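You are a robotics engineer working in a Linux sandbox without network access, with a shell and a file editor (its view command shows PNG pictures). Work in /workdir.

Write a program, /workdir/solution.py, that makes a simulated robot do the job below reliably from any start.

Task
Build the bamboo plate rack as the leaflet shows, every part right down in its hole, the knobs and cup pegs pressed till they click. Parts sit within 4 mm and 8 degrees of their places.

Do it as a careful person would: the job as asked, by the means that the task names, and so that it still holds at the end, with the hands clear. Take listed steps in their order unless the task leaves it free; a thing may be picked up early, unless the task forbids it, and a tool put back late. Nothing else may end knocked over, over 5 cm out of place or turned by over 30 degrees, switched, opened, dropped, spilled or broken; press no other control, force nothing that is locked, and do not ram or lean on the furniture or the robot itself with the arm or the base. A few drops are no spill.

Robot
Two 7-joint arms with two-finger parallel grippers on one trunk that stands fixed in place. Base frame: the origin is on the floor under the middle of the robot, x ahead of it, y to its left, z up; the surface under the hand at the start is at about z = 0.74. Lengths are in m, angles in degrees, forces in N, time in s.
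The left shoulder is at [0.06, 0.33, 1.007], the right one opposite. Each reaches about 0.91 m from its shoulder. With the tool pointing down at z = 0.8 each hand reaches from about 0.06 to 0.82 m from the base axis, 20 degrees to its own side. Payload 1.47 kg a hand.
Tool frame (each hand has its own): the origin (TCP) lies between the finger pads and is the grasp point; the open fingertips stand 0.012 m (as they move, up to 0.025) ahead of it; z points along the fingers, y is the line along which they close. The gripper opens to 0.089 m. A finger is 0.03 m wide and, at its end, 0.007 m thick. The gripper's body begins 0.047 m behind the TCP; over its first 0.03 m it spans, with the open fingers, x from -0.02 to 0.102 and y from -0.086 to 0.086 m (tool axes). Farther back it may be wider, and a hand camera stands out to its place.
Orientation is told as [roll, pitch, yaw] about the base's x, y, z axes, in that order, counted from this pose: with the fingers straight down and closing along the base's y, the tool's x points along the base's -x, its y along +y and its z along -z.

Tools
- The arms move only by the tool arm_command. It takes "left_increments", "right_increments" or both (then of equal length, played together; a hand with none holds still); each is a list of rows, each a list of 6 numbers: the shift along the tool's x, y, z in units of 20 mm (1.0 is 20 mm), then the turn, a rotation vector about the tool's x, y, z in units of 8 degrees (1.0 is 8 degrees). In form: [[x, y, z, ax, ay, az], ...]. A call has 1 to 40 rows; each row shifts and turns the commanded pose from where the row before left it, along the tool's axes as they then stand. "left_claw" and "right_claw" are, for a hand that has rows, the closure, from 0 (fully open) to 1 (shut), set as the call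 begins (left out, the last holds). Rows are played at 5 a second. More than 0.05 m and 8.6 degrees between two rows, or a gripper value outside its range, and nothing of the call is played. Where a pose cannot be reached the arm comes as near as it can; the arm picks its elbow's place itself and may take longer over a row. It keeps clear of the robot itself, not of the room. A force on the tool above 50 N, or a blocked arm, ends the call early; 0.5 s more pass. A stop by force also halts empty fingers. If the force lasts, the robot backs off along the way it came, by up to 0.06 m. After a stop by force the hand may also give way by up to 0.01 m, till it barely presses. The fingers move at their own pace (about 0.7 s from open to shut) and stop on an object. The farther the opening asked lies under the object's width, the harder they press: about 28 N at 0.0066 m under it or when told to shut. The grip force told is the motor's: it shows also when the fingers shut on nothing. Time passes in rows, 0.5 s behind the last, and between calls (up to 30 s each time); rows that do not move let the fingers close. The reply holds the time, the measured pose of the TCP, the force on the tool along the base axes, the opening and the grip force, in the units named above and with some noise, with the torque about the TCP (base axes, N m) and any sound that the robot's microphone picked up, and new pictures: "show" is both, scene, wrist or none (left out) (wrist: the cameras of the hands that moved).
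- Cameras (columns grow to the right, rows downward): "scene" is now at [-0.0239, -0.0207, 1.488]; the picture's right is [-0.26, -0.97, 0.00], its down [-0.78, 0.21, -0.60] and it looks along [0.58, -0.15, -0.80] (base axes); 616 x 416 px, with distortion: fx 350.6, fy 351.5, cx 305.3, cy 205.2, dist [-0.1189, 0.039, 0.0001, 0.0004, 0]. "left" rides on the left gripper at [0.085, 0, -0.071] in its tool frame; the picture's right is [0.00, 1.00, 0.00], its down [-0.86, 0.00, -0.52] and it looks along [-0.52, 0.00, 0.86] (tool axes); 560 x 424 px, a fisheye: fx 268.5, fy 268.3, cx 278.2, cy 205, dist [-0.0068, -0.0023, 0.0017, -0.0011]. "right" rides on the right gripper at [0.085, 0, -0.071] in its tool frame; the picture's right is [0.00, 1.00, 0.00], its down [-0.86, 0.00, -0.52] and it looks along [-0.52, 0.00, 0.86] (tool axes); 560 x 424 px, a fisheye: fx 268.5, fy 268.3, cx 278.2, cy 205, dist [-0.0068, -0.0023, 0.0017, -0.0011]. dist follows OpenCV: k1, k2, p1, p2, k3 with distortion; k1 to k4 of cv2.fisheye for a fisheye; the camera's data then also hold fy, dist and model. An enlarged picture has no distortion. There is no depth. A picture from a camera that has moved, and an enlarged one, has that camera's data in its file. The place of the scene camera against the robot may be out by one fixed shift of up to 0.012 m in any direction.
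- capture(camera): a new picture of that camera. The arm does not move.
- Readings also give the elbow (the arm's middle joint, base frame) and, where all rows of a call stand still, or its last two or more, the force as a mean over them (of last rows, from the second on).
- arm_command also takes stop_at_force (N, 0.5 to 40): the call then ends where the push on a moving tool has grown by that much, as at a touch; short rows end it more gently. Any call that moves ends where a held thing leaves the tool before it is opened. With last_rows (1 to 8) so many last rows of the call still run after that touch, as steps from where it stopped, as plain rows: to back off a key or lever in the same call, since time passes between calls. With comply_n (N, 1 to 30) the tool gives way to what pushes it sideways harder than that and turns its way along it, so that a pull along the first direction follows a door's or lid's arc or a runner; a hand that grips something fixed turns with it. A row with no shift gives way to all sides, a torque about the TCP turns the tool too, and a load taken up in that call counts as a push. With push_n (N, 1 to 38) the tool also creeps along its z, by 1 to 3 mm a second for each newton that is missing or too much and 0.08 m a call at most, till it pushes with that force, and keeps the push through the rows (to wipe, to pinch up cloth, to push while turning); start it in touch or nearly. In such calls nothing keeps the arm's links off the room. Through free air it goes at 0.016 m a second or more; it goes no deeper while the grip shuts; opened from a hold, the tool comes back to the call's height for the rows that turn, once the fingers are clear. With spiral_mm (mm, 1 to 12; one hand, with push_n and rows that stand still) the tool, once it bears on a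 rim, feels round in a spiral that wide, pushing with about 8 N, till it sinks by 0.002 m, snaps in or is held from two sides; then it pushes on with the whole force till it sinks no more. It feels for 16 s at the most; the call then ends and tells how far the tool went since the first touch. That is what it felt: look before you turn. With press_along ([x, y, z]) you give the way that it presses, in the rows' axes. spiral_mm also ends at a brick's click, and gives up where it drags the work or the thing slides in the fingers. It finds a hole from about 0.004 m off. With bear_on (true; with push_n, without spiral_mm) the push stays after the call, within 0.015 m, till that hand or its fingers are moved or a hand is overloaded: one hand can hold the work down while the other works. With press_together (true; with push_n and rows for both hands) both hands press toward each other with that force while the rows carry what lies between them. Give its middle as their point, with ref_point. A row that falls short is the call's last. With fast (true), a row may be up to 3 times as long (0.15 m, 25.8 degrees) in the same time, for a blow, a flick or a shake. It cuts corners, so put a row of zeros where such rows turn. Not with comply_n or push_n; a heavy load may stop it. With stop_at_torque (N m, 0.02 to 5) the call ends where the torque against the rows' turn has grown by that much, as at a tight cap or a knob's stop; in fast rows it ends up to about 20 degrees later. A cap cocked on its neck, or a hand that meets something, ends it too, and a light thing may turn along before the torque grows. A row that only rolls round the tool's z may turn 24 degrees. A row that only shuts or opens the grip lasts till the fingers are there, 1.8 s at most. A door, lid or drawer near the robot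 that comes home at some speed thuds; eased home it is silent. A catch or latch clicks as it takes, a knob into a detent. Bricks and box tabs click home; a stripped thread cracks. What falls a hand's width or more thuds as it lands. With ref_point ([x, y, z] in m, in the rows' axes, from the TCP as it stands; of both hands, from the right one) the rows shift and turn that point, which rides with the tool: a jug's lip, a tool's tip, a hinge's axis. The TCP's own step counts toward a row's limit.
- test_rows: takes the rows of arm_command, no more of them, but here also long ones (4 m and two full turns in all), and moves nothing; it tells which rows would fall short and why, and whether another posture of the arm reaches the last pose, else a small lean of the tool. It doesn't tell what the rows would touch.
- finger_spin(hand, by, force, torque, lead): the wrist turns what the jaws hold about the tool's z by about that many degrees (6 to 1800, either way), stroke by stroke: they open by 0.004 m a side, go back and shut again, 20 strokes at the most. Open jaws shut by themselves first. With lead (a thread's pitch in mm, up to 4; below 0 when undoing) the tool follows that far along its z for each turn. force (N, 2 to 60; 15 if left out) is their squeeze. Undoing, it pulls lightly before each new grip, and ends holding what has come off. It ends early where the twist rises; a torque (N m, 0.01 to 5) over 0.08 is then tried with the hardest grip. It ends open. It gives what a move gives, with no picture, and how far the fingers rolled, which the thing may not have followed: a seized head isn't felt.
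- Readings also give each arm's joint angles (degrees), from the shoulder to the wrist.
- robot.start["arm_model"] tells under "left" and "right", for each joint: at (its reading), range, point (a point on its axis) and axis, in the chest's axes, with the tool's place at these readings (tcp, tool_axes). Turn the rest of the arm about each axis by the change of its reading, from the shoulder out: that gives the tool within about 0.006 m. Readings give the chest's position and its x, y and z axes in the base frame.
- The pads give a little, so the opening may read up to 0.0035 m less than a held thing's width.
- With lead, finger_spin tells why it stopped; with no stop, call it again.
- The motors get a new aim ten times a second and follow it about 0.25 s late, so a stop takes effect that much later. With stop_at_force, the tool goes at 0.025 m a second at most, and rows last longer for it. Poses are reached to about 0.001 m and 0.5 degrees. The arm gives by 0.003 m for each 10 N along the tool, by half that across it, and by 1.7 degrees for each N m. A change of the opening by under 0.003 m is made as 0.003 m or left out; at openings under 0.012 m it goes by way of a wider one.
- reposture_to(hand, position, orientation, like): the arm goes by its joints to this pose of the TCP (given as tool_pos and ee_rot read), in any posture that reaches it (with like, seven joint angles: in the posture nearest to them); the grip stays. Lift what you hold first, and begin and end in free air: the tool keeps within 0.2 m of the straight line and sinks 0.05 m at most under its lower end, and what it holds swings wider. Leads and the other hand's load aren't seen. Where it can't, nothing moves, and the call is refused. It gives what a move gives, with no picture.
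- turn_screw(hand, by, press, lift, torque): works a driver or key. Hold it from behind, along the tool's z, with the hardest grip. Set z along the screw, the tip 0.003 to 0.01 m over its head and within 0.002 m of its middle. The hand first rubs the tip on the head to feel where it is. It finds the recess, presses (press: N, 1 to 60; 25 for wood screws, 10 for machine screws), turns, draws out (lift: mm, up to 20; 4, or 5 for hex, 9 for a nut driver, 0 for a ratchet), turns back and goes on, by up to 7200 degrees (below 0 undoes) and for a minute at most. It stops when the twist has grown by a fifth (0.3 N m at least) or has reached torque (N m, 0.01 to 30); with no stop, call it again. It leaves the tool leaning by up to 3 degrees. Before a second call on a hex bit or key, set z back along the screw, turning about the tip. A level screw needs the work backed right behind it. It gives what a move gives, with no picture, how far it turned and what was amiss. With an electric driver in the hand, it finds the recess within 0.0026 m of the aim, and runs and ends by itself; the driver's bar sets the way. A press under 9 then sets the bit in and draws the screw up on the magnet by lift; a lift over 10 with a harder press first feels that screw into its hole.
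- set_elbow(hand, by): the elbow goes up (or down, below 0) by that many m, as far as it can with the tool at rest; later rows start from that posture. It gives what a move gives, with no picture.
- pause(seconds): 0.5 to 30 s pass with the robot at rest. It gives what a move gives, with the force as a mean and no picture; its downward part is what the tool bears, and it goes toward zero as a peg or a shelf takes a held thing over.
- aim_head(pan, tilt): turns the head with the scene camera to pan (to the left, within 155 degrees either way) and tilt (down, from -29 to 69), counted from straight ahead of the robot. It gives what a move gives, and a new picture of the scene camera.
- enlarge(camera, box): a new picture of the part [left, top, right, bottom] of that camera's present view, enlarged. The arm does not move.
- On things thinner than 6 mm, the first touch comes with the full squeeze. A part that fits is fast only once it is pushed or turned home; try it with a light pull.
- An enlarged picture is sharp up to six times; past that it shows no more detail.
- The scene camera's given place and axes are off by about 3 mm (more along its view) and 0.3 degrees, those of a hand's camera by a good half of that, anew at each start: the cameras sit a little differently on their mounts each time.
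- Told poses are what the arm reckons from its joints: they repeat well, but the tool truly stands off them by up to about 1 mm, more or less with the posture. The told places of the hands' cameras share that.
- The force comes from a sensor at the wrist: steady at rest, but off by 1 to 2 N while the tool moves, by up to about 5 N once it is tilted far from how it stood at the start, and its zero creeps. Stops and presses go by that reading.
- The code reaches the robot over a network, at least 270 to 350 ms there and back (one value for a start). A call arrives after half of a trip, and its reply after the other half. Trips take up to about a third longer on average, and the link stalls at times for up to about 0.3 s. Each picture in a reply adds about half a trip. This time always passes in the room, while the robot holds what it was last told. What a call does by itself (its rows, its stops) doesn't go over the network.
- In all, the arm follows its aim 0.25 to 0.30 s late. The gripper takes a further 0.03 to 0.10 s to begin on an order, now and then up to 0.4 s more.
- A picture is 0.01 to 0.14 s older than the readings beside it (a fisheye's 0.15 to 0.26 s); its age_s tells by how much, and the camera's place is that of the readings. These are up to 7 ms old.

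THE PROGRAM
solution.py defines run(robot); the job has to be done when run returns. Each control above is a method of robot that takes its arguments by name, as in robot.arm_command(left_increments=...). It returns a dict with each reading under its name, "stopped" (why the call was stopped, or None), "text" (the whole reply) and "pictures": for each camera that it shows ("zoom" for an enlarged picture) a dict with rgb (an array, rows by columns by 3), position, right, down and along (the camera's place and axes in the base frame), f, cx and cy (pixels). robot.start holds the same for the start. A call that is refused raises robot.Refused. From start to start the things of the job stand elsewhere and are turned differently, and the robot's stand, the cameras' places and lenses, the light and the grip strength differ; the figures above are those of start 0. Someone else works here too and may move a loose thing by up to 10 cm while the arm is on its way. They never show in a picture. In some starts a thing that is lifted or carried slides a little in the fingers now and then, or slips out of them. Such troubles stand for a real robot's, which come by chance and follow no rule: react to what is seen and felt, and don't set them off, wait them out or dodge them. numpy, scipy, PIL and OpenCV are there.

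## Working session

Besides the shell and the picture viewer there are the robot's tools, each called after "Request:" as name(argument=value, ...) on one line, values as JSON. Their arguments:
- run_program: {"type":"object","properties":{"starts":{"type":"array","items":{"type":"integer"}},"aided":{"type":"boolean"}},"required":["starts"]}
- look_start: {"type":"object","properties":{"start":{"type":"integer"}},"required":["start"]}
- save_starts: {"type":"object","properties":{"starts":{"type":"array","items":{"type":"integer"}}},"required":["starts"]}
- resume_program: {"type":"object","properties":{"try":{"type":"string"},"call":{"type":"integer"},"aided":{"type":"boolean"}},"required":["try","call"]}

Start 0 reads:
time_s: 0.0
left_tool_pos: [0.4627, 0.0144, 1.0826]
left_ee_rot: [0.0, 0.0, 0.1]
left_force: [0.0, 0.0, 0.0]
left_moment: [0.0, 0.0, 0.0]
left_width: 0.0887
left_gripper_force: 0.0
left_joint angles: [24.6, 6.9, 14.7, 89.9, -1.8, 83.5, -140.6]
left_elbow: [0.1331, 0.282, 1.2921]
right_tool_pos: [0.4511, -0.388, 1.0862]
right_ee_rot: [0.0, 0.0, 0.0]
right_force: [0.0, 0.0, 0.0]
right_moment: [0.0, 0.0, 0.0]
right_width: 0.0887
right_gripper_force: 0.0
right_joint angles: [-61.8, -23.6, 42.7, 113.4, 15.8, 84.6, 156.9]
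right_elbow: [0.053, -0.2409, 1.2911]
chest position: [-0.0001, -0.0, 1.007]
chest axes: [[1.0, 0.0, 0.0], [0.0, 1.0, 0.0], [0.0, 0.0, 1.0]]
head pan, tilt: [-14.9, 53.4]
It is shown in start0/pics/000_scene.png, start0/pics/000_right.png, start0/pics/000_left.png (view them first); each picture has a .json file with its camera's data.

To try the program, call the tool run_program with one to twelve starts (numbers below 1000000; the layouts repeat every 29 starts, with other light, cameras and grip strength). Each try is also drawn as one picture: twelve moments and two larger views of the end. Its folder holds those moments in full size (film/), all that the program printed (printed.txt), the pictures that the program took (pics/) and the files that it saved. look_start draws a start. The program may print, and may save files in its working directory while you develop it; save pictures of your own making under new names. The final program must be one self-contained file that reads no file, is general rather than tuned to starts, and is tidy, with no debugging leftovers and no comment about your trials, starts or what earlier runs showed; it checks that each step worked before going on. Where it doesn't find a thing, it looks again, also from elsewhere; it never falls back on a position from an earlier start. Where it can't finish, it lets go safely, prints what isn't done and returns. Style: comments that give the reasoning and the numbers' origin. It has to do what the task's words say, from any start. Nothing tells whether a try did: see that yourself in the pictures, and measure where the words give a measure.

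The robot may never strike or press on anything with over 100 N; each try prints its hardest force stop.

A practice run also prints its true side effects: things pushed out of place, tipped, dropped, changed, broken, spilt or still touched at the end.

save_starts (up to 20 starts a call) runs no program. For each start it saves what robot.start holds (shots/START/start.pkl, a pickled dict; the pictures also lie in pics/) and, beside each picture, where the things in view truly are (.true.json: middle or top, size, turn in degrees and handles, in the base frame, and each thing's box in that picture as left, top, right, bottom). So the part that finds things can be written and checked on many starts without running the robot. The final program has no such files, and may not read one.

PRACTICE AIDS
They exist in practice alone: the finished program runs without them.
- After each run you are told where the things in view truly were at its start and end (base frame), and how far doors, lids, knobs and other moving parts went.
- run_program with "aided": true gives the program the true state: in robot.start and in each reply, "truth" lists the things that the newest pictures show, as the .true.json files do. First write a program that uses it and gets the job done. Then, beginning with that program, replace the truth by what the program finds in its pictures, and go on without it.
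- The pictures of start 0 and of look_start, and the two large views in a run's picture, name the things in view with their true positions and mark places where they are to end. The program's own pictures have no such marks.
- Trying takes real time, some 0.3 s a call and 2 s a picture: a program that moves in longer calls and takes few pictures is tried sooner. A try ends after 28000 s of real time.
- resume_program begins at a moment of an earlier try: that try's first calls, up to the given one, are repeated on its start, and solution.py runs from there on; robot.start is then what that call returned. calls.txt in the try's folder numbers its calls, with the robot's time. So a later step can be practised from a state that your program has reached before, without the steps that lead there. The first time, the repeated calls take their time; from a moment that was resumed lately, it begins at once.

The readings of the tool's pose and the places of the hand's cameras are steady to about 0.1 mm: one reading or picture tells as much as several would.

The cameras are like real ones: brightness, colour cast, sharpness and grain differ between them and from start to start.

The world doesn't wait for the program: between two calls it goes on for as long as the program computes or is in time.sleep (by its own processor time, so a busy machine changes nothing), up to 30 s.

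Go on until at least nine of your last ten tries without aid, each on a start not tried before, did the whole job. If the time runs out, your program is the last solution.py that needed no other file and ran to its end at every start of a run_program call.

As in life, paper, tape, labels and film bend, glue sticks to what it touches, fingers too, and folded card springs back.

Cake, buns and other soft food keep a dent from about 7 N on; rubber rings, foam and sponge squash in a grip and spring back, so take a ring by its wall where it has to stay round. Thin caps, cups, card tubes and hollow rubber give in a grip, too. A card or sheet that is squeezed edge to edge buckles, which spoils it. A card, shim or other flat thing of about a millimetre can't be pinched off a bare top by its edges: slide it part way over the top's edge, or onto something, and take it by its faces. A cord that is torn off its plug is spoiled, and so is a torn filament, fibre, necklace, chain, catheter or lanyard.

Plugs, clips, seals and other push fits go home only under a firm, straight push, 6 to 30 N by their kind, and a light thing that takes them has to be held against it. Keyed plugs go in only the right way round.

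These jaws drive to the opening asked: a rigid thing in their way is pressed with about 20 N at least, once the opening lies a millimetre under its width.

```bash
cd /workdir; ls -laR . | head -50; cat start0/pics/*.json; nproc; free -g; python3 -c "import numpy, scipy, cv2, PIL, sys; print(sys.version, numpy.__version__, scipy.__version__, cv2.__version__, PIL.__version__)"
```

```text
.:
total 16
drwxr-xr-x  4 agent agent 4096 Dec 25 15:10 .
drwxr-xr-x 22 root  root  4096 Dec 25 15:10 ..
drwxr-xr-x  2 agent agent 4096 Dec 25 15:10 pics
drwxr-xr-x  3 agent agent 4096 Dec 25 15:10 start0

./pics:
total 8
drwxr-xr-x 2 agent agent 4096 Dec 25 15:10 .
drwxr-xr-x 4 agent agent 4096 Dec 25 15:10 ..

./start0:
total 12
drwxr-xr-x 3 agent agent 4096 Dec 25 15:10 .
drwxr-xr-x 4 agent agent 4096 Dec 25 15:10 ..
drwxr-xr-x 2 agent agent 4096 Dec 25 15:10 pics

./start0/pics:
total 1048
drwxr-xr-x 2 agent agent   4096 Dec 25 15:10 .
drwxr-xr-x 3 agent agent   4096 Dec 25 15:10 ..
-rw-r--r-- 1 agent agent    274 Jan  1  1970 000_left.json
-rw-r--r-- 1 agent agent 364883 Jan  1  1970 000_left.png
-rw-r--r-- 1 agent agent    276 Jan  1  1970 000_right.json
-rw-r--r-- 1 agent agent 336857 Jan  1  1970 000_right.png
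-rw-r--r-- 1 agent agent    277 Jan  1  1970 000_scene.json
-rw-r--r-- 1 agent agent 342797 Jan  1  1970 000_scene.png
{"position": [0.3782, 0.0144, 1.1528], "right": [-0.0006, 1.0, -0.0002], "down": [0.8564, 0.0006, 0.5165], "along": [0.5165, 0.0001, -0.8564], "f": 268.5, "cx": 278.2, "cy": 205.0, "fy": 268.3, "dist": [-0.0068, -0.0023, 0.0017, -0.0011], "model": "fisheye", "age_s": 0.243}{"position": [0.3657, -0.3879, 1.1579], "right": [0.0006, 1.0, -0.0001], "down": [0.8561, -0.0004, 0.5168], "along": [0.5168, -0.0004, -0.8561], "f": 268.5, "cx": 278.2, "cy": 205.0, "fy": 268.3, "dist": [-0.0068, -0.0023, 0.0017, -0.0011], "model": "fisheye", "age_s": 0.186}{"position": [-0.0239, -0.0207, 1.488], "right": [-0.2569, -0.9664, 0.0], "down": [-0.7756, 0.2062, -0.5965], "along": [0.5765, -0.1532, -0.8026], "f": 350.6, "cx": 305.3, "cy": 205.2, "fy": 351.5, "dist": [-0.1189, 0.039, 0.0001, 0.0004, 0], "model": "radial", "age_s": 0.021}2
               total        used        free      shared  buff/cache   available
Mem:               3           0           3           0           0           3
Swap:              0           0           0
3.13.15 (main, Aug  5 2026, 12:25:43) [GCC 15.3.0] 2.3.5 1.16.1 4.12.0 12.3.0
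```

View /workdir/start0/pics/000_scene.png

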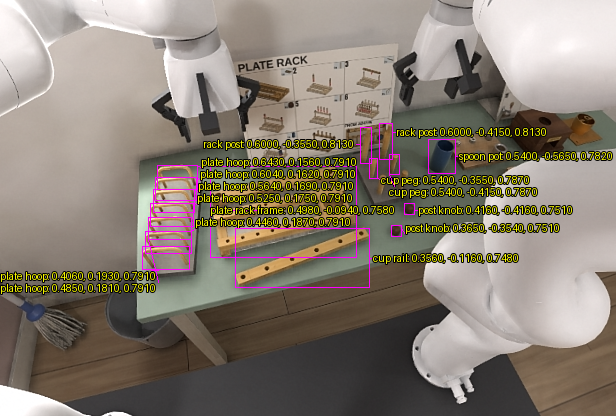

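View /workdir/start0/pics/000_right.png

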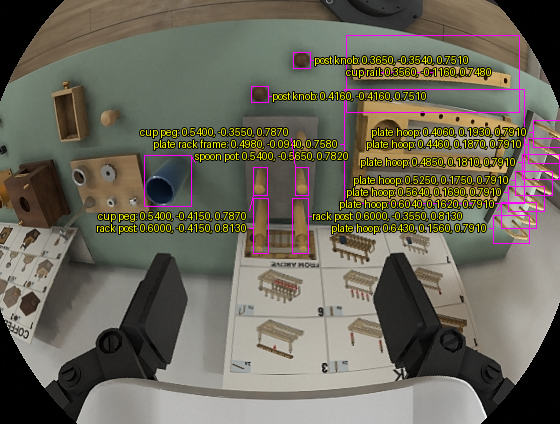

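View /workdir/start0/pics/000_left.png

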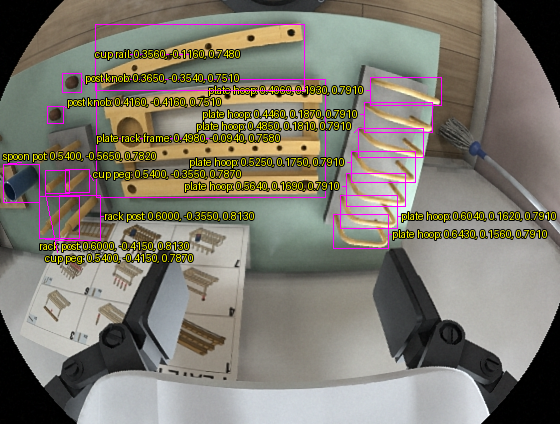

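Request:
save_starts(starts=[0,1,2,3,4,5,6,7,8,9,10,11,12,13,14,15,16,17,18,19])

```text
shots/0: start.pkl, pics/000_scene.true.json, pics/000_right.true.json, pics/000_left.true.json
shots/1: start.pkl, pics/000_scene.true.json, pics/000_right.true.json, pics/000_left.true.json
shots/2: start.pkl, pics/000_scene.true.json, pics/000_right.true.json, pics/000_left.true.json
shots/3: start.pkl, pics/000_scene.true.json, pics/000_right.true.json, pics/000_left.true.json
shots/4: start.pkl, pics/000_scene.true.json, pics/000_right.true.json, pics/000_left.true.json
shots/5: start.pkl, pics/000_scene.true.json, pics/000_right.true.json, pics/000_left.true.json
shots/6: start.pkl, pics/000_scene.true.json, pics/000_right.true.json, pics/000_left.true.json
shots/7: start.pkl, pics/000_scene.true.json, pics/000_right.true.json, pics/000_left.true.json
shots/8: start.pkl, pics/000_scene.true.json, pics/000_right.true.json, pics/000_left.true.json
shots/9: start.pkl, pics/000_scene.true.json, pics/000_right.true.json, pics/000_left.true.json
shots/10: start.pkl, pics/000_scene.true.json, pics/000_right.true.json, pics/000_left.true.json
shots/11: start.pkl, pics/000_scene.true.json, pics/000_right.true.json, pics/000_left.true.json
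shots/12: start.pkl, pics/000_scene.true.json, pics/000_right.true.json, pics/000_left.true.json
shots/13: start.pkl, pics/000_scene.true.json, pics/000_right.true.json, pics/000_left.true.json
shots/14: start.pkl, pics/000_scene.true.json, pics/000_right.true.json, pics/000_left.true.json
shots/15: start.pkl, pics/000_scene.true.json, pics/000_right.true.json, pics/000_left.true.json
shots/16: start.pkl, pics/000_scene.true.json, pics/000_right.true.json, pics/000_left.true.json
shots/17: start.pkl, pics/000_scene.true.json, pics/000_right.true.json, pics/000_left.true.json
shots/18: start.pkl, pics/000_scene.true.json, pics/000_right.true.json, pics/000_left.true.json
shots/19: start.pkl, pics/000_scene.true.json, pics/000_right.true.json, pics/000_left.true.json
```

```bash
cd /workdir; ls -R shots | head -30; cat shots/0/pics/*scene*.true.json; python3 -c "
import pickle
d=pickle.load(open('shots/0/start.pkl','rb'))
for k,v in d.items():
    if k=='pictures':
        for c,p in v.items(): print(c,{a:(b if a!='rgb' else b.shape) for a,b in p.items()})
    else: print(k,v)
"
```

```text
shots:
0
1
10
11
12
13
14
15
16
17
18
19
2
3
4
5
6
7
8
9

shots/0:
pics
start.pkl

shots/0/pics:
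000_left.json
000_left.png
000_left.true.json
{"time_s": 0.0, "things": [{"name": "plate rack frame", "centre": [0.498, -0.094, 0.758], "size": [0.34, 0.18, 0.036], "yaw": -89.0, "tilt": 0, "foot_top_z": [0.74, 0.776], "box": [210, 166, 356, 257]}, {"name": "plate hoop", "centre": [0.406, 0.193, 0.791], "size": [0.008, 0.09, 0.093], "yaw": -9.0, "tilt": 0, "foot_top_z": [0.744, 0.837], "box": [142, 246, 189, 269]}, {"name": "plate hoop", "centre": [0.446, 0.187, 0.791], "size": [0.008, 0.09, 0.093], "yaw": -9.0, "tilt": 0, "foot_top_z": [0.744, 0.837], "box": [145, 231, 191, 253]}, {"name": "plate hoop", "centre": [0.485, 0.181, 0.791], "size": [0.008, 0.09, 0.093], "yaw": -9.0, "tilt": 0, "foot_top_z": [0.744, 0.837], "box": [148, 217, 191, 239]}, {"name": "plate hoop", "centre": [0.525, 0.175, 0.791], "size": [0.008, 0.09, 0.093], "yaw": -9.0, "tilt": 0, "foot_top_z": [0.744, 0.837], "box": [150, 203, 193, 226]}, {"name": "plate hoop", "centre": [0.564, 0.169, 0.791], "size": [0.008, 0.09, 0.093], "yaw": -9.0, "tilt": 0, "foot_top_z": [0.744, 0.837], "box": [153, 189, 194, 212]}, {"name": "plate hoop", "centre": [0.604, 0.162, 0.791], "size": [0.008, 0.09, 0.093], "yaw": -9.0, "tilt": 0, "foot_top_z": [0.744, 0.837], "box": [155, 177, 196, 200]}, {"name": "plate hoop", "centre": [0.643, 0.156, 0.791], "size": [0.008, 0.09, 0.093], "yaw": -9.0, "tilt": 0, "foot_top_z": [0.744, 0.837], "box": [157, 165, 197, 189]}, {"name": "cup rail", "centre": [0.356, -0.116, 0.748], "size": [0.33, 0.026, 0.016], "yaw": -82.0, "tilt": 0, "foot_top_z": [0.74, 0.756], "box": [235, 228, 369, 287]}, {"name": "rack post", "centre": [0.6, -0.355, 0.813], "size": [0.018, 0.018, 0.135], "yaw": -90.0, "tilt": 0, "foot_top_z": [0.746, 0.881], "box": [360, 127, 371, 163]}, {"name": "rack post", "centre":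 [0.6, -0.415, 0.813], "size": [0.018, 0.018, 0.135], "yaw": -90.0, "tilt": 0, "foot_top_z": [0.746, 0.881], "box": [379, 123, 392, 159]}, {"name": "spoon pot", "centre": [0.54, -0.565, 0.782], "size": [0.05, 0.05, 0.085], "yaw": 54.0, "tilt": 0, "foot_top_z": [0.74, 0.825], "box": [428, 139, 455, 173]}, {"name": "post knob", "centre": [0.416, -0.416, 0.751], "size": [0.024, 0.024, 0.022], "yaw": -123.0, "tilt": 0, "foot_top_z": [0.74, 0.762], "box": [404, 203, 414, 214]}, {"name": "post knob", "centre": [0.365, -0.354, 0.751], "size": [0.024, 0.024, 0.022], "yaw": -4.0, "tilt": 0, "foot_top_z": [0.74, 0.762], "box": [391, 225, 401, 236]}, {"name": "cup peg", "centre": [0.54, -0.355, 0.787], "size": [0.017, 0.017, 0.076], "yaw": -90.0, "tilt": 0, "foot_top_z": [0.749, 0.825], "box": [369, 158, 377, 178]}, {"name": "cup peg", "centre": [0.54, -0.415, 0.787], "size": [0.017, 0.017, 0.076], "yaw": -90.0, "tilt": 0, "foot_top_z": [0.749, 0.825], "box": [389, 154, 399, 174]}]}stopped None
text time_s: 0.0
left_tool_pos: [0.4627, 0.0144, 1.0826]
left_ee_rot: [0.0, 0.0, 0.1]
left_force: [0.0, 0.0, 0.0]
left_moment: [0.0, 0.0, 0.0]
left_width: 0.0887
left_gripper_force: 0.0
left_joint angles: [24.6, 6.9, 14.7, 89.9, -1.8, 83.5, -140.6]
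left_elbow: [0.1331, 0.282, 1.2921]
right_tool_pos: [0.4511, -0.388, 1.0862]
right_ee_rot: [0.0, 0.0, 0.0]
right_force: [0.0, 0.0, 0.0]
right_moment: [0.0, 0.0, 0.0]
right_width: 0.0887
right_gripper_force: 0.0
right_joint angles: [-61.8, -23.6, 42.7, 113.4, 15.8, 84.6, 156.9]
right_elbow: [0.053, -0.2409, 1.2911]
chest position: [-0.0001, -0.0, 1.007]
chest axes: [[1.0, 0.0, 0.0], [0.0, 1.0, 0.0], [0.0, 0.0, 1.0]]
head pan, tilt: [-14.9, 53.4]
time_s 0.0
left_tool_pos [0.4627, 0.0144, 1.0826]
left_ee_rot [0.0, 0.0, 0.1]
left_force [0.0, 0.0, 0.0]
left_moment [0.0, 0.0, 0.0]
left_width 0.0887
left_gripper_force 0.0
left_joint angles [24.6, 6.9, 14.7, 89.9, -1.8, 83.5, -140.6]
left_elbow [0.1331, 0.282, 1.2921]
right_tool_pos [0.4511, -0.388, 1.0862]
right_ee_rot [0.0, 0.0, 0.0]
right_force [0.0, 0.0, 0.0]
right_moment [0.0, 0.0, 0.0]
right_width 0.0887
right_gripper_force 0.0
right_joint angles [-61.8, -23.6, 42.7, 113.4, 15.8, 84.6, 156.9]
right_elbow [0.053, -0.2409, 1.2911]
chest position [-0.0001, -0.0, 1.007]
chest axes [[1.0, 0.0, 0.0], [0.0, 1.0, 0.0], [0.0, 0.0, 1.0]]
head pan, tilt [-14.9, 53.4]
scene {'position': array([-0.0239, -0.0207,  1.488 ]), 'right': array([-0.2569, -0.9664,  0.    ]), 'down': array([-0.7756,  0.2062, -0.5965]), 'along': array([ 0.5765, -0.1532, -0.8026]), 'f': 350.6, 'cx': 305.3, 'cy': 205.2, 'fy': 351.5, 'dist': array([-1.189e-01,  3.900e-02,  1.000e-04,  4.000e-04,  0.000e+00]), 'model': 'radial', 'age_s': 0.021, 'rgb': (416, 616, 3)}
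right {'position': array([ 0.3657, -0.3879,  1.1579]), 'right': array([ 6.e-04,  1.e+00, -1.e-04]), 'down': array([ 8.561e-01, -4.000e-04,  5.168e-01]), 'along': array([ 5.168e-01, -4.000e-04, -8.561e-01]), 'f': 268.5, 'cx': 278.2, 'cy': 205.0, 'fy': 268.3, 'dist': array([-0.0068, -0.0023,  0.0017, -0.0011]), 'model': 'fisheye', 'age_s': 0.186, 'rgb': (424, 560, 3)}
left {'position': array([0.3782, 0.0144, 1.1528]), 'right': array([-6.e-04,  1.e+00, -2.e-04]), 'down': array([8.564e-01, 6.000e-04, 5.165e-01]), 'along': array([ 5.165e-01,  1.000e-04, -8.564e-01]), 'f': 268.5, 'cx': 278.2, 'cy': 205.0, 'fy': 268.3, 'dist': array([-0.0068, -0.0023,  0.0017, -0.0011]), 'model': 'fisheye', 'age_s': 0.243, 'rgb': (424, 560, 3)}
arm_model {'left': {'at': [24.58, 6.95, 14.67, 89.85, -1.76, 83.46, -140.56], 'range': [[-175.0, 175.0], [-116.0, 118.0], [-175.0, 175.0], [-3.0, 181.0], [-175.0, 175.0], [-95.0, 178.0], [-175.0, 175.0]], 'point': [[0.06, 0.33, 0.0], [0.06, 0.33, 0.0], [0.0922, 0.3153, 0.2908], [0.1326, 0.2822, 0.2847], [0.404, 0.0626, 0.3224], [0.404, 0.0626, 0.3224], [0.4627, 0.0145, 0.2254]], 'axis': [[0.0, 0.0, -1.0], [0.416, 0.9093, 0.0], [-0.11, 0.0503, -0.9927], [0.6311, 0.7751, -0.0307], [-0.7681, 0.63, 0.1145], [0.6341, 0.7732, -0.0002], [0.0007, -0.0003, 1.0]], 'slides': [False, False, False, False, False, False, False], 'tcp': [0.4626, 0.0145, 0.0756], 'tool_axes': [[-1.0, -0.0014, 0.0007], [-0.0014, 1.0, 0.0003], [-0.0007, 0.0003, -1.0]]}, 'right': {'at': [-61.83, -23.56, 42.74, 113.36, 15.83, 84.62, 156.9], 'range': [[-175.0, 175.0], [-116.0, 118.0], [-175.0, 175.0], [-3.0, 181.0], [-175.0, 175.0], [-95.0, 178.0], [-175.0, 175.0]], 'point': [[0.06, -0.33, 0.0], [0.06, -0.33, 0.0], [0.0047, -0.2268, 0.2686], [0.0528, -0.2411, 0.284], [0.3812, -0.3581, 0.3261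], [0.3812, -0.3581, 0.3261], [0.4511, -0.3879, 0.2291]], 'axis': [[0.0, 0.0, 1.0], [0.8815, 0.4721, 0.0], [-0.1887, 0.3524, 0.9166], [0.3538, 0.8951, -0.2713], [0.9159, -0.3904, -0.0939], [0.3921, 0.9199, 0.0003], [0.0, 0.0003, -1.0]], 'slides': [False, False, False, False, False, False, False], 'tcp': [0.4511, -0.3879, 0.0793], 'tool_axes': [[-1.0, -0.0003, 0.0], [-0.0003, 1.0, 0.0003], [0.0, 0.0003, -1.0]]}}
```

```bash
cd /workdir; cat > solution.py <<'E'
from PIL import Image
def run(robot):
    r = robot.enlarge(camera="scene", box=[225,35,410,175])
    print(r['text'])
    print({k:v for k,v in r['pictures']['zoom'].items() if k!='rgb'}, r['pictures']['zoom']['rgb'].shape)
    for box in ([230,45,320,105],[310,40,410,105],[230,90,330,160],[310,85,410,155]):
        r = robot.enlarge(camera="scene", box=box)
    for box in ([215,220,485,395],[215,220,350,320],[215,295,350,395],[340,220,470,320],[340,295,480,395]):
        r = robot.enlarge(camera="right", box=box)
        print({k:v for k,v in r['pictures']['zoom'].items() if k!='rgb'}, r['pictures']['zoom']['rgb'].shape)
    for box in ([90,10,340,210],[320,50,460,260],[20,100,120,250]):
        r = robot.enlarge(camera="left", box=box)
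    print([m for m in dir(robot)])
E
python3 - <<'E'
import json
for s in range(20):
    T={}
    for c in ['scene','left','right']:
        for t in json.load(open(f'/workdir/shots/{s}/pics/000_{c}.true.json'))['things']:
            T[(t['name'],tuple(t['centre']))]=t
    print('start',s,len(T))
    hs=[t for t in T.values() if t['name']=='plate hoop']
    print('   hoops',len(hs),hs[0]['centre'],hs[-1]['centre'],hs[0]['size'],hs[0]['yaw'])
    for t in T.values():
        if t['name']!='plate hoop': print('  ',t['name'],t['centre'],t['size'],t['yaw'],t['foot_top_z'])
E
```

```text
start 0 16
   hoops 7 [0.406, 0.193, 0.791] [0.643, 0.156, 0.791] [0.008, 0.09, 0.093] -9.0
   plate rack frame [0.498, -0.094, 0.758] [0.34, 0.18, 0.036] -89.0 [0.74, 0.776]
   cup rail [0.356, -0.116, 0.748] [0.33, 0.026, 0.016] -82.0 [0.74, 0.756]
   rack post [0.6, -0.355, 0.813] [0.018, 0.018, 0.135] -90.0 [0.746, 0.881]
   rack post [0.6, -0.415, 0.813] [0.018, 0.018, 0.135] -90.0 [0.746, 0.881]
   spoon pot [0.54, -0.565, 0.782] [0.05, 0.05, 0.085] 54.0 [0.74, 0.825]
   post knob [0.416, -0.416, 0.751] [0.024, 0.024, 0.022] -123.0 [0.74, 0.762]
   post knob [0.365, -0.354, 0.751] [0.024, 0.024, 0.022] -4.0 [0.74, 0.762]
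   cup peg [0.54, -0.355, 0.787] [0.017, 0.017, 0.076] -90.0 [0.749, 0.825]
   cup peg [0.54, -0.415, 0.787] [0.017, 0.017, 0.076] -90.0 [0.749, 0.825]
start 1 16
   hoops 7 [0.405, 0.231, 0.791] [0.64, 0.28, 0.791] [0.008, 0.09, 0.093] 12.0
   plate rack frame [0.474, -0.018, 0.758] [0.34, 0.18, 0.036] -87.0 [0.74, 0.776]
   cup rail [0.286, 0.009, 0.748] [0.33, 0.026, 0.016] -89.0 [0.74, 0.756]
   rack post [0.559, -0.246, 0.813] [0.018, 0.018, 0.135] -84.0 [0.746, 0.881]
   rack post [0.565, -0.306, 0.813] [0.018, 0.018, 0.135] -84.0 [0.746, 0.881]
   spoon pot [0.358, -0.419, 0.782] [0.05, 0.05, 0.085] 60.0 [0.74, 0.825]
   post knob [0.305, -0.219, 0.751] [0.024, 0.024, 0.022] 109.0 [0.74, 0.762]
   post knob [0.3, -0.315, 0.751] [0.024, 0.024, 0.022] -170.0 [0.74, 0.762]
   cup peg [0.499, -0.253, 0.787] [0.017, 0.017, 0.076] -84.0 [0.749, 0.825]
   cup peg [0.505, -0.312, 0.787] [0.017, 0.017, 0.076] -84.0 [0.749, 0.825]
start 2 16
   hoops 7 [0.352, 0.189, 0.791] [0.592, 0.168, 0.791] [0.008, 0.09, 0.093] -5.0
   plate rack frame [0.546, -0.121, 0.758] [0.34, 0.18, 0.036] -90.0 [0.74, 0.776]
   cup rail [0.378, -0.116, 0.748] [0.33, 0.026, 0.016] 73.0 [0.74, 0.756]
   rack post [0.604, -0.375, 0.813] [0.018, 0.018, 0.135] -96.0 [0.746, 0.881]
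   rack post [0.598, -0.435, 0.813] [0.018, 0.018, 0.135] -96.0 [0.746, 0.881]
   spoon pot [0.462, -0.523, 0.782] [0.05, 0.05, 0.085] -54.0 [0.74, 0.825]
   post knob [0.33, -0.33, 0.751] [0.024, 0.024, 0.022] 85.0 [0.74, 0.762]
   post knob [0.399, -0.435, 0.751] [0.024, 0.024, 0.022] 102.0 [0.74, 0.762]
   cup peg [0.544, -0.369, 0.787] [0.017, 0.017, 0.076] -96.0 [0.749, 0.825]
   cup peg [0.538, -0.429, 0.787] [0.017, 0.017, 0.076] -96.0 [0.749, 0.825]
start 3 16
   hoops 7 [0.547, 0.294, 0.791] [0.784, 0.261, 0.791] [0.008, 0.09, 0.093] -8.0
   plate rack frame [0.55, -0.032, 0.758] [0.34, 0.18, 0.036] -94.0 [0.74, 0.776]
   cup rail [0.401, 0.01, 0.748] [0.33, 0.026, 0.016] -94.0 [0.74, 0.756]
   rack post [0.65, -0.307, 0.813] [0.018, 0.018, 0.135] -98.0 [0.746, 0.881]
   rack post [0.642, -0.367, 0.813] [0.018, 0.018, 0.135] -98.0 [0.746, 0.881]
   spoon pot [0.438, -0.375, 0.782] [0.05, 0.05, 0.085] -98.0 [0.74, 0.825]
   post knob [0.435, -0.243, 0.751] [0.024, 0.024, 0.022] -22.0 [0.74, 0.762]
   post knob [0.408, -0.311, 0.751] [0.024, 0.024, 0.022] -146.0 [0.74, 0.762]
   cup peg [0.591, -0.299, 0.787] [0.017, 0.017, 0.076] -98.0 [0.749, 0.825]
   cup peg [0.583, -0.359, 0.787] [0.017, 0.017, 0.076] -98.0 [0.749, 0.825]
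start 4 16
   hoops 7 [0.383, 0.195, 0.791] [0.622, 0.17, 0.791] [0.008, 0.09, 0.093] -6.0
   plate rack frame [0.526, -0.104, 0.758] [0.34, 0.18, 0.036] -83.0 [0.74, 0.776]
   cup rail [0.365, -0.13, 0.748] [0.33, 0.026, 0.016] -90.0 [0.74, 0.756]
   rack post [0.624, -0.397, 0.813] [0.018, 0.018, 0.135] -104.0 [0.746, 0.881]
   rack post [0.609, -0.455, 0.813] [0.018, 0.018, 0.135] -104.0 [0.746, 0.881]
   spoon pot [0.361, -0.393, 0.782] [0.05, 0.05, 0.085] 90.0 [0.74, 0.825]
   post knob [0.428, -0.322, 0.751] [0.024, 0.024, 0.022] 179.0 [0.74, 0.762]
   post knob [0.422, -0.482, 0.751] [0.024, 0.024, 0.022] 68.0 [0.74, 0.762]
   cup peg [0.566, -0.382, 0.787] [0.017, 0.017, 0.076] -104.0 [0.749, 0.825]
   cup peg [0.551, -0.44, 0.787] [0.017, 0.017, 0.076] -104.0 [0.749, 0.825]
start 5 16
   hoops 7 [0.46, 0.298, 0.791] [0.699, 0.278, 0.791] [0.008, 0.09, 0.093] -5.0
   plate rack frame [0.543, -0.031, 0.758] [0.34, 0.18, 0.036] -85.0 [0.74, 0.776]
   cup rail [0.387, -0.011, 0.748] [0.33, 0.026, 0.016] -92.0 [0.74, 0.756]
   rack post [0.6, -0.255, 0.813] [0.018, 0.018, 0.135] -90.0 [0.746, 0.881]
   rack post [0.6, -0.315, 0.813] [0.018, 0.018, 0.135] -90.0 [0.746, 0.881]
   spoon pot [0.43, -0.424, 0.782] [0.05, 0.05, 0.085] 35.0 [0.74, 0.825]
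   post knob [0.378, -0.238, 0.751] [0.024, 0.024, 0.022] 43.0 [0.74, 0.762]
   post knob [0.329, -0.294, 0.751] [0.024, 0.024, 0.022] -38.0 [0.74, 0.762]
   cup peg [0.54, -0.255, 0.787] [0.017, 0.017, 0.076] -90.0 [0.749, 0.825]
   cup peg [0.54, -0.315, 0.787] [0.017, 0.017, 0.076] -90.0 [0.749, 0.825]
start 6 16
   hoops 7 [0.447, 0.271, 0.791] [0.687, 0.272, 0.791] [0.008, 0.09, 0.093] 0.0
   plate rack frame [0.541, -0.033, 0.758] [0.34, 0.18, 0.036] -96.0 [0.74, 0.776]
   cup rail [0.344, -0.035, 0.748] [0.33, 0.026, 0.016] -91.0 [0.74, 0.756]
   rack post [0.605, -0.259, 0.813] [0.018, 0.018, 0.135] -86.0 [0.746, 0.881]
   rack post [0.61, -0.319, 0.813] [0.018, 0.018, 0.135] -86.0 [0.746, 0.881]
   spoon pot [0.537, -0.427, 0.782] [0.05, 0.05, 0.085] -68.0 [0.74, 0.825]
   post knob [0.404, -0.199, 0.751] [0.024, 0.024, 0.022] 178.0 [0.74, 0.762]
   post knob [0.375, -0.348, 0.751] [0.024, 0.024, 0.022] -8.0 [0.74, 0.762]
   cup peg [0.545, -0.263, 0.787] [0.017, 0.017, 0.076] -86.0 [0.749, 0.825]
   cup peg [0.55, -0.323, 0.787] [0.017, 0.017, 0.076] -86.0 [0.749, 0.825]
start 7 16
   hoops 7 [0.389, 0.328, 0.791] [0.629, 0.322, 0.791] [0.008, 0.09, 0.093] -2.0
   plate rack frame [0.594, 0.024, 0.758] [0.34, 0.18, 0.036] -93.0 [0.74, 0.776]
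   cup rail [0.44, 0.041, 0.748] [0.33, 0.026, 0.016] -94.0 [0.74, 0.756]
   rack post [0.662, -0.231, 0.813] [0.018, 0.018, 0.135] -99.0 [0.746, 0.881]
   rack post [0.652, -0.29, 0.813] [0.018, 0.018, 0.135] -99.0 [0.746, 0.881]
   spoon pot [0.439, -0.423, 0.782] [0.05, 0.05, 0.085] 95.0 [0.74, 0.825]
   post knob [0.435, -0.194, 0.751] [0.024, 0.024, 0.022] 77.0 [0.74, 0.762]
   post knob [0.425, -0.355, 0.751] [0.024, 0.024, 0.022] -36.0 [0.74, 0.762]
   cup peg [0.603, -0.221, 0.787] [0.017, 0.017, 0.076] -99.0 [0.749, 0.825]
   cup peg [0.593, -0.28, 0.787] [0.017, 0.017, 0.076] -99.0 [0.749, 0.825]
start 8 16
   hoops 7 [0.478, 0.251, 0.791] [0.718, 0.245, 0.791] [0.008, 0.09, 0.093] -1.0
   plate rack frame [0.502, -0.004, 0.758] [0.34, 0.18, 0.036] -86.0 [0.74, 0.776]
   cup rail [0.361, -0.043, 0.748] [0.33, 0.026, 0.016] -88.0 [0.74, 0.756]
   rack post [0.573, -0.289, 0.813] [0.018, 0.018, 0.135] -85.0 [0.746, 0.881]
   rack post [0.578, -0.349, 0.813] [0.018, 0.018, 0.135] -85.0 [0.746, 0.881]
   spoon pot [0.49, -0.477, 0.782] [0.05, 0.05, 0.085] 9.0 [0.74, 0.825]
   post knob [0.356, -0.291, 0.751] [0.024, 0.024, 0.022] 178.0 [0.74, 0.762]
   post knob [0.382, -0.377, 0.751] [0.024, 0.024, 0.022] -70.0 [0.74, 0.762]
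   cup peg [0.513, -0.295, 0.787] [0.017, 0.017, 0.076] -85.0 [0.749, 0.825]
   cup peg [0.518, -0.354, 0.787] [0.017, 0.017, 0.076] -85.0 [0.749, 0.825]
start 9 16
   hoops 7 [0.34, 0.284, 0.791] [0.579, 0.304, 0.791] [0.008, 0.09, 0.093] 5.0
   plate rack frame [0.449, -0.003, 0.758] [0.34, 0.18, 0.036] -86.0 [0.74, 0.776]
   cup rail [0.275, -0.012, 0.748] [0.33, 0.026, 0.016] -105.0 [0.74, 0.756]
   rack post [0.471, -0.242, 0.813] [0.018, 0.018, 0.135] -94.0 [0.746, 0.881]
   rack post [0.467, -0.302, 0.813] [0.018, 0.018, 0.135] -94.0 [0.746, 0.881]
   spoon pot [0.346, -0.481, 0.782] [0.05, 0.05, 0.085] 153.0 [0.74, 0.825]
   post knob [0.283, -0.237, 0.751] [0.024, 0.024, 0.022] -5.0 [0.74, 0.762]
   post knob [0.372, -0.382, 0.751] [0.024, 0.024, 0.022] -161.0 [0.74, 0.762]
   cup peg [0.411, -0.238, 0.787] [0.017, 0.017, 0.076] -94.0 [0.749, 0.825]
   cup peg [0.407, -0.298, 0.787] [0.017, 0.017, 0.076] -94.0 [0.749, 0.825]
start 10 16
   hoops 7 [0.482, 0.302, 0.791] [0.72, 0.339, 0.791] [0.008, 0.09, 0.093] 9.0
   plate rack frame [0.575, 0.015, 0.758] [0.34, 0.18, 0.036] -87.0 [0.74, 0.776]
   cup rail [0.406, 0.034, 0.748] [0.33, 0.026, 0.016] -84.0 [0.74, 0.756]
   rack post [0.65, -0.205, 0.813] [0.018, 0.018, 0.135] -90.0 [0.746, 0.881]
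   rack post [0.65, -0.265, 0.813] [0.018, 0.018, 0.135] -90.0 [0.746, 0.881]
   spoon pot [0.433, -0.354, 0.782] [0.05, 0.05, 0.085] -40.0 [0.74, 0.825]
   post knob [0.398, -0.191, 0.751] [0.024, 0.024, 0.022] 70.0 [0.74, 0.762]
   post knob [0.433, -0.257, 0.751] [0.024, 0.024, 0.022] 14.0 [0.74, 0.762]
   cup peg [0.59, -0.205, 0.787] [0.017, 0.017, 0.076] -90.0 [0.749, 0.825]
   cup peg [0.59, -0.265, 0.787] [0.017, 0.017, 0.076] -90.0 [0.749, 0.825]
start 11 16
   hoops 7 [0.394, 0.259, 0.791] [0.631, 0.294, 0.791] [0.008, 0.09, 0.093] 8.0
   plate rack frame [0.537, -0.017, 0.758] [0.34, 0.18, 0.036] -93.0 [0.74, 0.776]
   cup rail [0.361, 0.022, 0.748] [0.33, 0.026, 0.016] -73.0 [0.74, 0.756]
   rack post [0.557, -0.266, 0.813] [0.018, 0.018, 0.135] -72.0 [0.746, 0.881]
   rack post [0.576, -0.323, 0.813] [0.018, 0.018, 0.135] -72.0 [0.746, 0.881]
   spoon pot [0.344, -0.311, 0.782] [0.05, 0.05, 0.085] 107.0 [0.74, 0.825]
   post knob [0.334, -0.203, 0.751] [0.024, 0.024, 0.022] -49.0 [0.74, 0.762]
   post knob [0.415, -0.43, 0.751] [0.024, 0.024, 0.022] 71.0 [0.74, 0.762]
   cup peg [0.5, -0.284, 0.787] [0.017, 0.017, 0.076] -72.0 [0.749, 0.825]
   cup peg [0.518, -0.342, 0.787] [0.017, 0.017, 0.076] -72.0 [0.749, 0.825]
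start 12 16
   hoops 7 [0.364, 0.17, 0.791] [0.604, 0.16, 0.791] [0.008, 0.09, 0.093] -3.0
   plate rack frame [0.502, -0.093, 0.758] [0.34, 0.18, 0.036] -86.0 [0.74, 0.776]
   cup rail [0.295, -0.159, 0.748] [0.33, 0.026, 0.016] -85.0 [0.74, 0.756]
   rack post [0.545, -0.382, 0.813] [0.018, 0.018, 0.135] -76.0 [0.746, 0.881]
   rack post [0.56, -0.44, 0.813] [0.018, 0.018, 0.135] -76.0 [0.746, 0.881]
   spoon pot [0.699, -0.462, 0.782] [0.05, 0.05, 0.085] -77.0 [0.74, 0.825]
   post knob [0.416, -0.312, 0.751] [0.024, 0.024, 0.022] 31.0 [0.74, 0.762]
   post knob [0.361, -0.457, 0.751] [0.024, 0.024, 0.022] -31.0 [0.74, 0.762]
   cup peg [0.487, -0.397, 0.787] [0.017, 0.017, 0.076] -76.0 [0.749, 0.825]
   cup peg [0.502, -0.455, 0.787] [0.017, 0.017, 0.076] -76.0 [0.749, 0.825]
start 13 16
   hoops 7 [0.454, 0.23, 0.791] [0.689, 0.279, 0.791] [0.008, 0.09, 0.093] 12.0
   plate rack frame [0.59, -0.026, 0.758] [0.34, 0.18, 0.036] -98.0 [0.74, 0.776]
   cup rail [0.435, -0.047, 0.748] [0.33, 0.026, 0.016] -93.0 [0.74, 0.756]
   rack post [0.655, -0.266, 0.813] [0.018, 0.018, 0.135] -93.0 [0.746, 0.881]
   rack post [0.653, -0.326, 0.813] [0.018, 0.018, 0.135] -93.0 [0.746, 0.881]
   spoon pot [0.479, -0.48, 0.782] [0.05, 0.05, 0.085] -135.0 [0.74, 0.825]
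   post knob [0.403, -0.259, 0.751] [0.024, 0.024, 0.022] 38.0 [0.74, 0.762]
   post knob [0.48, -0.409, 0.751] [0.024, 0.024, 0.022] -132.0 [0.74, 0.762]
   cup peg [0.595, -0.264, 0.787] [0.017, 0.017, 0.076] -93.0 [0.749, 0.825]
   cup peg [0.593, -0.324, 0.787] [0.017, 0.017, 0.076] -93.0 [0.749, 0.825]
start 14 16
   hoops 7 [0.395, 0.199, 0.791] [0.635, 0.182, 0.791] [0.008, 0.09, 0.093] -4.0
   plate rack frame [0.564, -0.098, 0.758] [0.34, 0.18, 0.036] -97.0 [0.74, 0.776]
   cup rail [0.415, -0.151, 0.748] [0.33, 0.026, 0.016] -91.0 [0.74, 0.756]
   rack post [0.643, -0.4, 0.813] [0.018, 0.018, 0.135] -92.0 [0.746, 0.881]
   rack post [0.641, -0.46, 0.813] [0.018, 0.018, 0.135] -92.0 [0.746, 0.881]
   spoon pot [0.427, -0.502, 0.782] [0.05, 0.05, 0.085] -150.0 [0.74, 0.825]
   post knob [0.561, -0.334, 0.751] [0.024, 0.024, 0.022] 77.0 [0.74, 0.762]
   post knob [0.489, -0.325, 0.751] [0.024, 0.024, 0.022] -78.0 [0.74, 0.762]
   cup peg [0.583, -0.398, 0.787] [0.017, 0.017, 0.076] -92.0 [0.749, 0.825]
   cup peg [0.581, -0.457, 0.787] [0.017, 0.017, 0.076] -92.0 [0.749, 0.825]
start 15 16
   hoops 7 [0.439, 0.313, 0.791] [0.679, 0.32, 0.791] [0.008, 0.09, 0.093] 2.0
   plate rack frame [0.51, 0.028, 0.758] [0.34, 0.18, 0.036] -96.0 [0.74, 0.776]
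   cup rail [0.346, 0.03, 0.748] [0.33, 0.026, 0.016] -92.0 [0.74, 0.756]
   rack post [0.56, -0.21, 0.813] [0.018, 0.018, 0.135] -83.0 [0.746, 0.881]
   rack post [0.567, -0.27, 0.813] [0.018, 0.018, 0.135] -83.0 [0.746, 0.881]
   spoon pot [0.403, -0.379, 0.782] [0.05, 0.05, 0.085] -15.0 [0.74, 0.825]
   post knob [0.375, -0.222, 0.751] [0.024, 0.024, 0.022] -83.0 [0.74, 0.762]
   post knob [0.375, -0.287, 0.751] [0.024, 0.024, 0.022] 145.0 [0.74, 0.762]
   cup peg [0.5, -0.217, 0.787] [0.017, 0.017, 0.076] -83.0 [0.749, 0.825]
   cup peg [0.507, -0.276, 0.787] [0.017, 0.017, 0.076] -83.0 [0.749, 0.825]
start 16 16
   hoops 7 [0.311, 0.257, 0.791] [0.551, 0.265, 0.791] [0.008, 0.09, 0.093] 2.0
   plate rack frame [0.483, -0.003, 0.758] [0.34, 0.18, 0.036] -77.0 [0.74, 0.776]
   cup rail [0.31, 0.008, 0.748] [0.33, 0.026, 0.016] -93.0 [0.74, 0.756]
   rack post [0.562, -0.248, 0.813] [0.018, 0.018, 0.135] -86.0 [0.746, 0.881]
   rack post [0.566, -0.308, 0.813] [0.018, 0.018, 0.135] -86.0 [0.746, 0.881]
   spoon pot [0.306, -0.355, 0.782] [0.05, 0.05, 0.085] 64.0 [0.74, 0.825]
   post knob [0.296, -0.204, 0.751] [0.024, 0.024, 0.022] -92.0 [0.74, 0.762]
   post knob [0.473, -0.393, 0.751] [0.024, 0.024, 0.022] 108.0 [0.74, 0.762]
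   cup peg [0.502, -0.252, 0.787] [0.017, 0.017, 0.076] -86.0 [0.749, 0.825]
   cup peg [0.506, -0.312, 0.787] [0.017, 0.017, 0.076] -86.0 [0.749, 0.825]
start 17 16
   hoops 7 [0.426, 0.205, 0.791] [0.665, 0.223, 0.791] [0.008, 0.09, 0.093] 4.0
   plate rack frame [0.533, -0.056, 0.758] [0.34, 0.18, 0.036] -80.0 [0.74, 0.776]
   cup rail [0.366, -0.045, 0.748] [0.33, 0.026, 0.016] -94.0 [0.74, 0.756]
   rack post [0.598, -0.315, 0.813] [0.018, 0.018, 0.135] -90.0 [0.746, 0.881]
   rack post [0.599, -0.375, 0.813] [0.018, 0.018, 0.135] -90.0 [0.746, 0.881]
   spoon pot [0.353, -0.456, 0.782] [0.05, 0.05, 0.085] -93.0 [0.74, 0.825]
   post knob [0.347, -0.32, 0.751] [0.024, 0.024, 0.022] 127.0 [0.74, 0.762]
   post knob [0.394, -0.326, 0.751] [0.024, 0.024, 0.022] -102.0 [0.74, 0.762]
   cup peg [0.538, -0.316, 0.787] [0.017, 0.017, 0.076] -90.0 [0.749, 0.825]
   cup peg [0.539, -0.376, 0.787] [0.017, 0.017, 0.076] -90.0 [0.749, 0.825]
start 18 16
   hoops 7 [0.296, 0.294, 0.791] [0.536, 0.289, 0.791] [0.008, 0.09, 0.093] -1.0
   plate rack frame [0.512, -0.033, 0.758] [0.34, 0.18, 0.036] -89.0 [0.74, 0.776]
   cup rail [0.325, -0.038, 0.748] [0.33, 0.026, 0.016] -89.0 [0.74, 0.756]
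   rack post [0.544, -0.253, 0.813] [0.018, 0.018, 0.135] -91.0 [0.746, 0.881]
   rack post [0.543, -0.313, 0.813] [0.018, 0.018, 0.135] -91.0 [0.746, 0.881]
   spoon pot [0.595, -0.409, 0.782] [0.05, 0.05, 0.085] 95.0 [0.74, 0.825]
   post knob [0.373, -0.078, 0.751] [0.024, 0.024, 0.022] -107.0 [0.74, 0.762]
   post knob [0.34, -0.33, 0.751] [0.024, 0.024, 0.022] 11.0 [0.74, 0.762]
   cup peg [0.484, -0.252, 0.787] [0.017, 0.017, 0.076] -91.0 [0.749, 0.825]
   cup peg [0.483, -0.312, 0.787] [0.017, 0.017, 0.076] -91.0 [0.749, 0.825]
start 19 16
   hoops 7 [0.384, 0.327, 0.791] [0.623, 0.35, 0.791] [0.008, 0.09, 0.093] 5.0
   plate rack frame [0.501, 0.045, 0.758] [0.34, 0.18, 0.036] -84.0 [0.74, 0.776]
   cup rail [0.292, 0.021, 0.748] [0.33, 0.026, 0.016] -89.0 [0.74, 0.756]
   rack post [0.554, -0.227, 0.813] [0.018, 0.018, 0.135] -77.0 [0.746, 0.881]
   rack post [0.568, -0.285, 0.813] [0.018, 0.018, 0.135] -77.0 [0.746, 0.881]
   spoon pot [0.353, -0.428, 0.782] [0.05, 0.05, 0.085] -176.0 [0.74, 0.825]
   post knob [0.369, -0.189, 0.751] [0.024, 0.024, 0.022] 46.0 [0.74, 0.762]
   post knob [0.271, -0.282, 0.751] [0.024, 0.024, 0.022] 5.0 [0.74, 0.762]
   cup peg [0.496, -0.241, 0.787] [0.017, 0.017, 0.076] -77.0 [0.749, 0.825]
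   cup peg [0.509, -0.299, 0.787] [0.017, 0.017, 0.076] -77.0 [0.749, 0.825]
```

Request:
run_program(starts=[0], aided=true)

```text
start 0: the program ran to its end; ended at 6 s after 13 calls; force stops 0; side effects: none; picture: runs/002_start0/film.png
truly, at the start (base frame, m): plate rack frame middle [0.498, -0.094, 0.758], turned -89.0 degrees; plate hoop middle [0.406, 0.193, 0.791], turned -9.0 degrees; plate hoop middle [0.446, 0.187, 0.791], turned -9.0 degrees; plate hoop middle [0.485, 0.181, 0.791], turned -9.0 degrees; plate hoop middle [0.525, 0.175, 0.791], turned -9.0 degrees; plate hoop middle [0.564, 0.169, 0.791], turned -9.0 degrees; plate hoop middle [0.604, 0.162, 0.791], turned -9.0 degrees; plate hoop middle [0.643, 0.156, 0.791], turned -9.0 degrees; cup rail middle [0.356, -0.116, 0.748], turned -82.0 degrees; rack post middle [0.6, -0.355, 0.813], turned -90.0 degrees; rack post middle [0.6, -0.415, 0.813], turned -90.0 degrees; spoon pot middle [0.54, -0.565, 0.782], turned 54.0 degrees; post knob middle [0.416, -0.416, 0.751], turned -123.0 degrees; post knob middle [0.365, -0.354, 0.751], turned -4.0 degrees; cup peg middle [0.54, -0.355, 0.787], turned -90.0 degrees; cup peg middle [0.54, -0.415, 0.787], turned -90.0 degrees
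truly, at the end (base frame, m): plate rack frame middle [0.498, -0.094, 0.758], turned -89.0 degrees; plate hoop middle [0.406, 0.193, 0.791], turned -9.0 degrees; plate hoop middle [0.446, 0.187, 0.791], turned -9.0 degrees; plate hoop middle [0.485, 0.181, 0.791], turned -9.0 degrees; plate hoop middle [0.525, 0.175, 0.791], turned -9.0 degrees; plate hoop middle [0.564, 0.169, 0.791], turned -9.0 degrees; plate hoop middle [0.604, 0.162, 0.791], turned -9.0 degrees; plate hoop middle [0.643, 0.156, 0.791], turned -9.0 degrees; cup rail middle [0.356, -0.116, 0.748], turned -82.0 degrees; rack post middle [0.6, -0.355, 0.813], turned -90.0 degrees; rack post middle [0.6, -0.415, 0.813], turned -90.0 degrees; spoon pot middle [0.54, -0.565, 0.782], turned 54.0 degrees; post knob middle [0.416, -0.416, 0.751], turned -123.0 degrees; post knob middle [0.365, -0.354, 0.751], turned -4.0 degrees; cup peg middle [0.54, -0.355, 0.787], turned -90.0 degrees; cup peg middle [0.54, -0.415, 0.787], turned -90.0 degrees
2.85 times; it has an f, cx and cy of its own
{'position': array([-0.0238, -0.0207,  1.488 ]), 'right': array([-0.2569, -0.9664,  0.    ]), 'down': array([-0.7756,  0.2062, -0.5965]), 'along': array([ 0.5765, -0.1532, -0.8026]), 'f': 1000.9, 'cx': 271.4, 'cy': 503.0, 'age_s': 0.044} (417, 616, 3)
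{'position': array([ 0.3657, -0.3879,  1.1579]), 'right': array([ 7.e-04,  1.e+00, -1.e-04]), 'down': array([ 8.561e-01, -5.000e-04,  5.168e-01]), 'along': array([ 5.168e-01, -4.000e-04, -8.561e-01]), 'f': 350.7, 'cx': 102.7, 'cy': 59.6, 'age_s': 0.202} (560, 560, 3)
{'position': array([ 0.3657, -0.3879,  1.1579]), 'right': array([ 7.e-04,  1.e+00, -1.e-04]), 'down': array([ 8.561e-01, -4.000e-04,  5.168e-01]), 'along': array([ 5.168e-01, -4.000e-04, -8.561e-01]), 'f': 1017.7, 'cx': 261.2, 'cy': 12.0, 'age_s': 0.202} (560, 560, 3)
{'position': array([ 0.3657, -0.3879,  1.1579]), 'right': array([ 7.e-04,  1.e+00, -1.e-04]), 'down': array([ 8.561e-01, -5.000e-04,  5.168e-01]), 'along': array([ 5.168e-01, -5.000e-04, -8.561e-01]), 'f': 889.3, 'cx': 260.7, 'cy': -271.1, 'age_s': 0.202} (560, 560, 3)
{'position': array([ 0.3658, -0.3879,  1.1579]), 'right': array([ 6.e-04,  1.e+00, -1.e-04]), 'down': array([ 8.561e-01, -4.000e-04,  5.168e-01]), 'along': array([ 5.168e-01, -4.000e-04, -8.561e-01]), 'f': 780.6, 'cx': -183.6, 'cy': 34.4, 'age_s': 0.192} (560, 560, 3)
{'position': array([ 0.3658, -0.3879,  1.1579]), 'right': array([ 7.e-04,  1.e+00, -1.e-04]), 'down': array([ 8.561e-01, -5.000e-04,  5.168e-01]), 'along': array([ 5.168e-01, -5.000e-04, -8.561e-01]), 'f': 558.3, 'cx': -136.5, 'cy': -147.5, 'age_s': 0.192} (560, 560, 3)
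['Refused', '__class__', '__delattr__', '__dict__', '__dir__', '__doc__', '__eq__', '__firstlineno__', '__format__', '__ge__', '__getattr__', '__getattribute__', '__getstate__', '__gt__', '__hash__', '__init__', '__init_subclass__', '__le__', '__lt__', '__module__', '__ne__', '__new__', '__reduce__', '__reduce_ex__', '__repr__', '__setattr__', '__sizeof__', '__static_attributes__', '__str__', '__subclasshook__', '__weakref__', '_answer', '_n', 'start']
```

```bash
cd /workdir; ls -R runs | head -60; cat runs/002_start0/calls.txt
```

```text
runs:
002_start0

runs/002_start0:
calls.txt
film
film.png
pics
printed.txt
solution.py

runs/002_start0/film:
00_0s.png
01_0s.png
02_0s.png
03_5s.png
04_5s.png
05_5s.png
06_5s.png
07_5s.png
08_5s.png
09_6s.png
10_6s.png
11_6s.png

runs/002_start0/pics:
000_left.json
000_left.png
000_right.json
000_right.png
000_scene.json
000_scene.png
001_zoom.json
001_zoom.png
002_zoom.json
002_zoom.png
003_zoom.json
003_zoom.png
004_zoom.json
004_zoom.png
005_zoom.json
005_zoom.png
006_zoom.json
006_zoom.png
007_zoom.json
007_zoom.png
008_zoom.json
008_zoom.png
009_zoom.json
009_zoom.png
010_zoom.json
010_zoom.png
011_zoom.json
011_zoom.png
013_zoom.json
013_zoom.png
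014_zoom.json
014_zoom.png
1 0.2 s enlarge
2 0.7 s enlarge
3 1.2 s enlarge
4 1.7 s enlarge
5 2.2 s enlarge
6 2.6 s enlarge
7 3.1 s enlarge
8 3.6 s enlarge
9 4.1 s enlarge
10 4.6 s enlarge
11 5.1 s enlarge
12 5.6 s enlarge
13 6.1 s enlarge
```

```bash
cd /workdir; cat > mont.py <<'E'
import sys
from PIL import Image
def mont(files,out,cols=2,scale=1.0,rot=0):
    ims=[Image.open(f).convert('RGB') for f in files]
    if rot: ims=[i.rotate(rot,expand=True) for i in ims]
    ims=[i.resize((int(i.width*scale),int(i.height*scale)),Image.LANCZOS) for i in ims]
    w=max(i.width for i in ims);h=max(i.height for i in ims)
    rows=(len(ims)+cols-1)//cols
    M=Image.new('RGB',(w*cols,h*rows))
    for k,i in enumerate(ims): M.paste(i,((k%cols)*w,(k//cols)*h))
    M.save(out)
if __name__=='__main__':
    out,cols,scale,rot=sys.argv[1],int(sys.argv[2]),float(sys.argv[3]),int(sys.argv[4])
    mont(sys.argv[5:],out,cols,scale,rot)
E
mkdir -p v; P=runs/002_start0/pics; python3 mont.py v/a.png 2 1.2 0 $P/002_zoom.png $P/003_zoom.png $P/004_zoom.png $P/005_zoom.png; python3 mont.py v/b.png 2 1.3 180 $P/010_zoom.png $P/008_zoom.png $P/009_zoom.png $P/007_zoom.png;  python3 mont.py v/c.png 2 1.2 0 $P/011_zoom.png $P/013_zoom.png $P/014_zoom.png $P/001_zoom.png
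```

```text
(no output)
```

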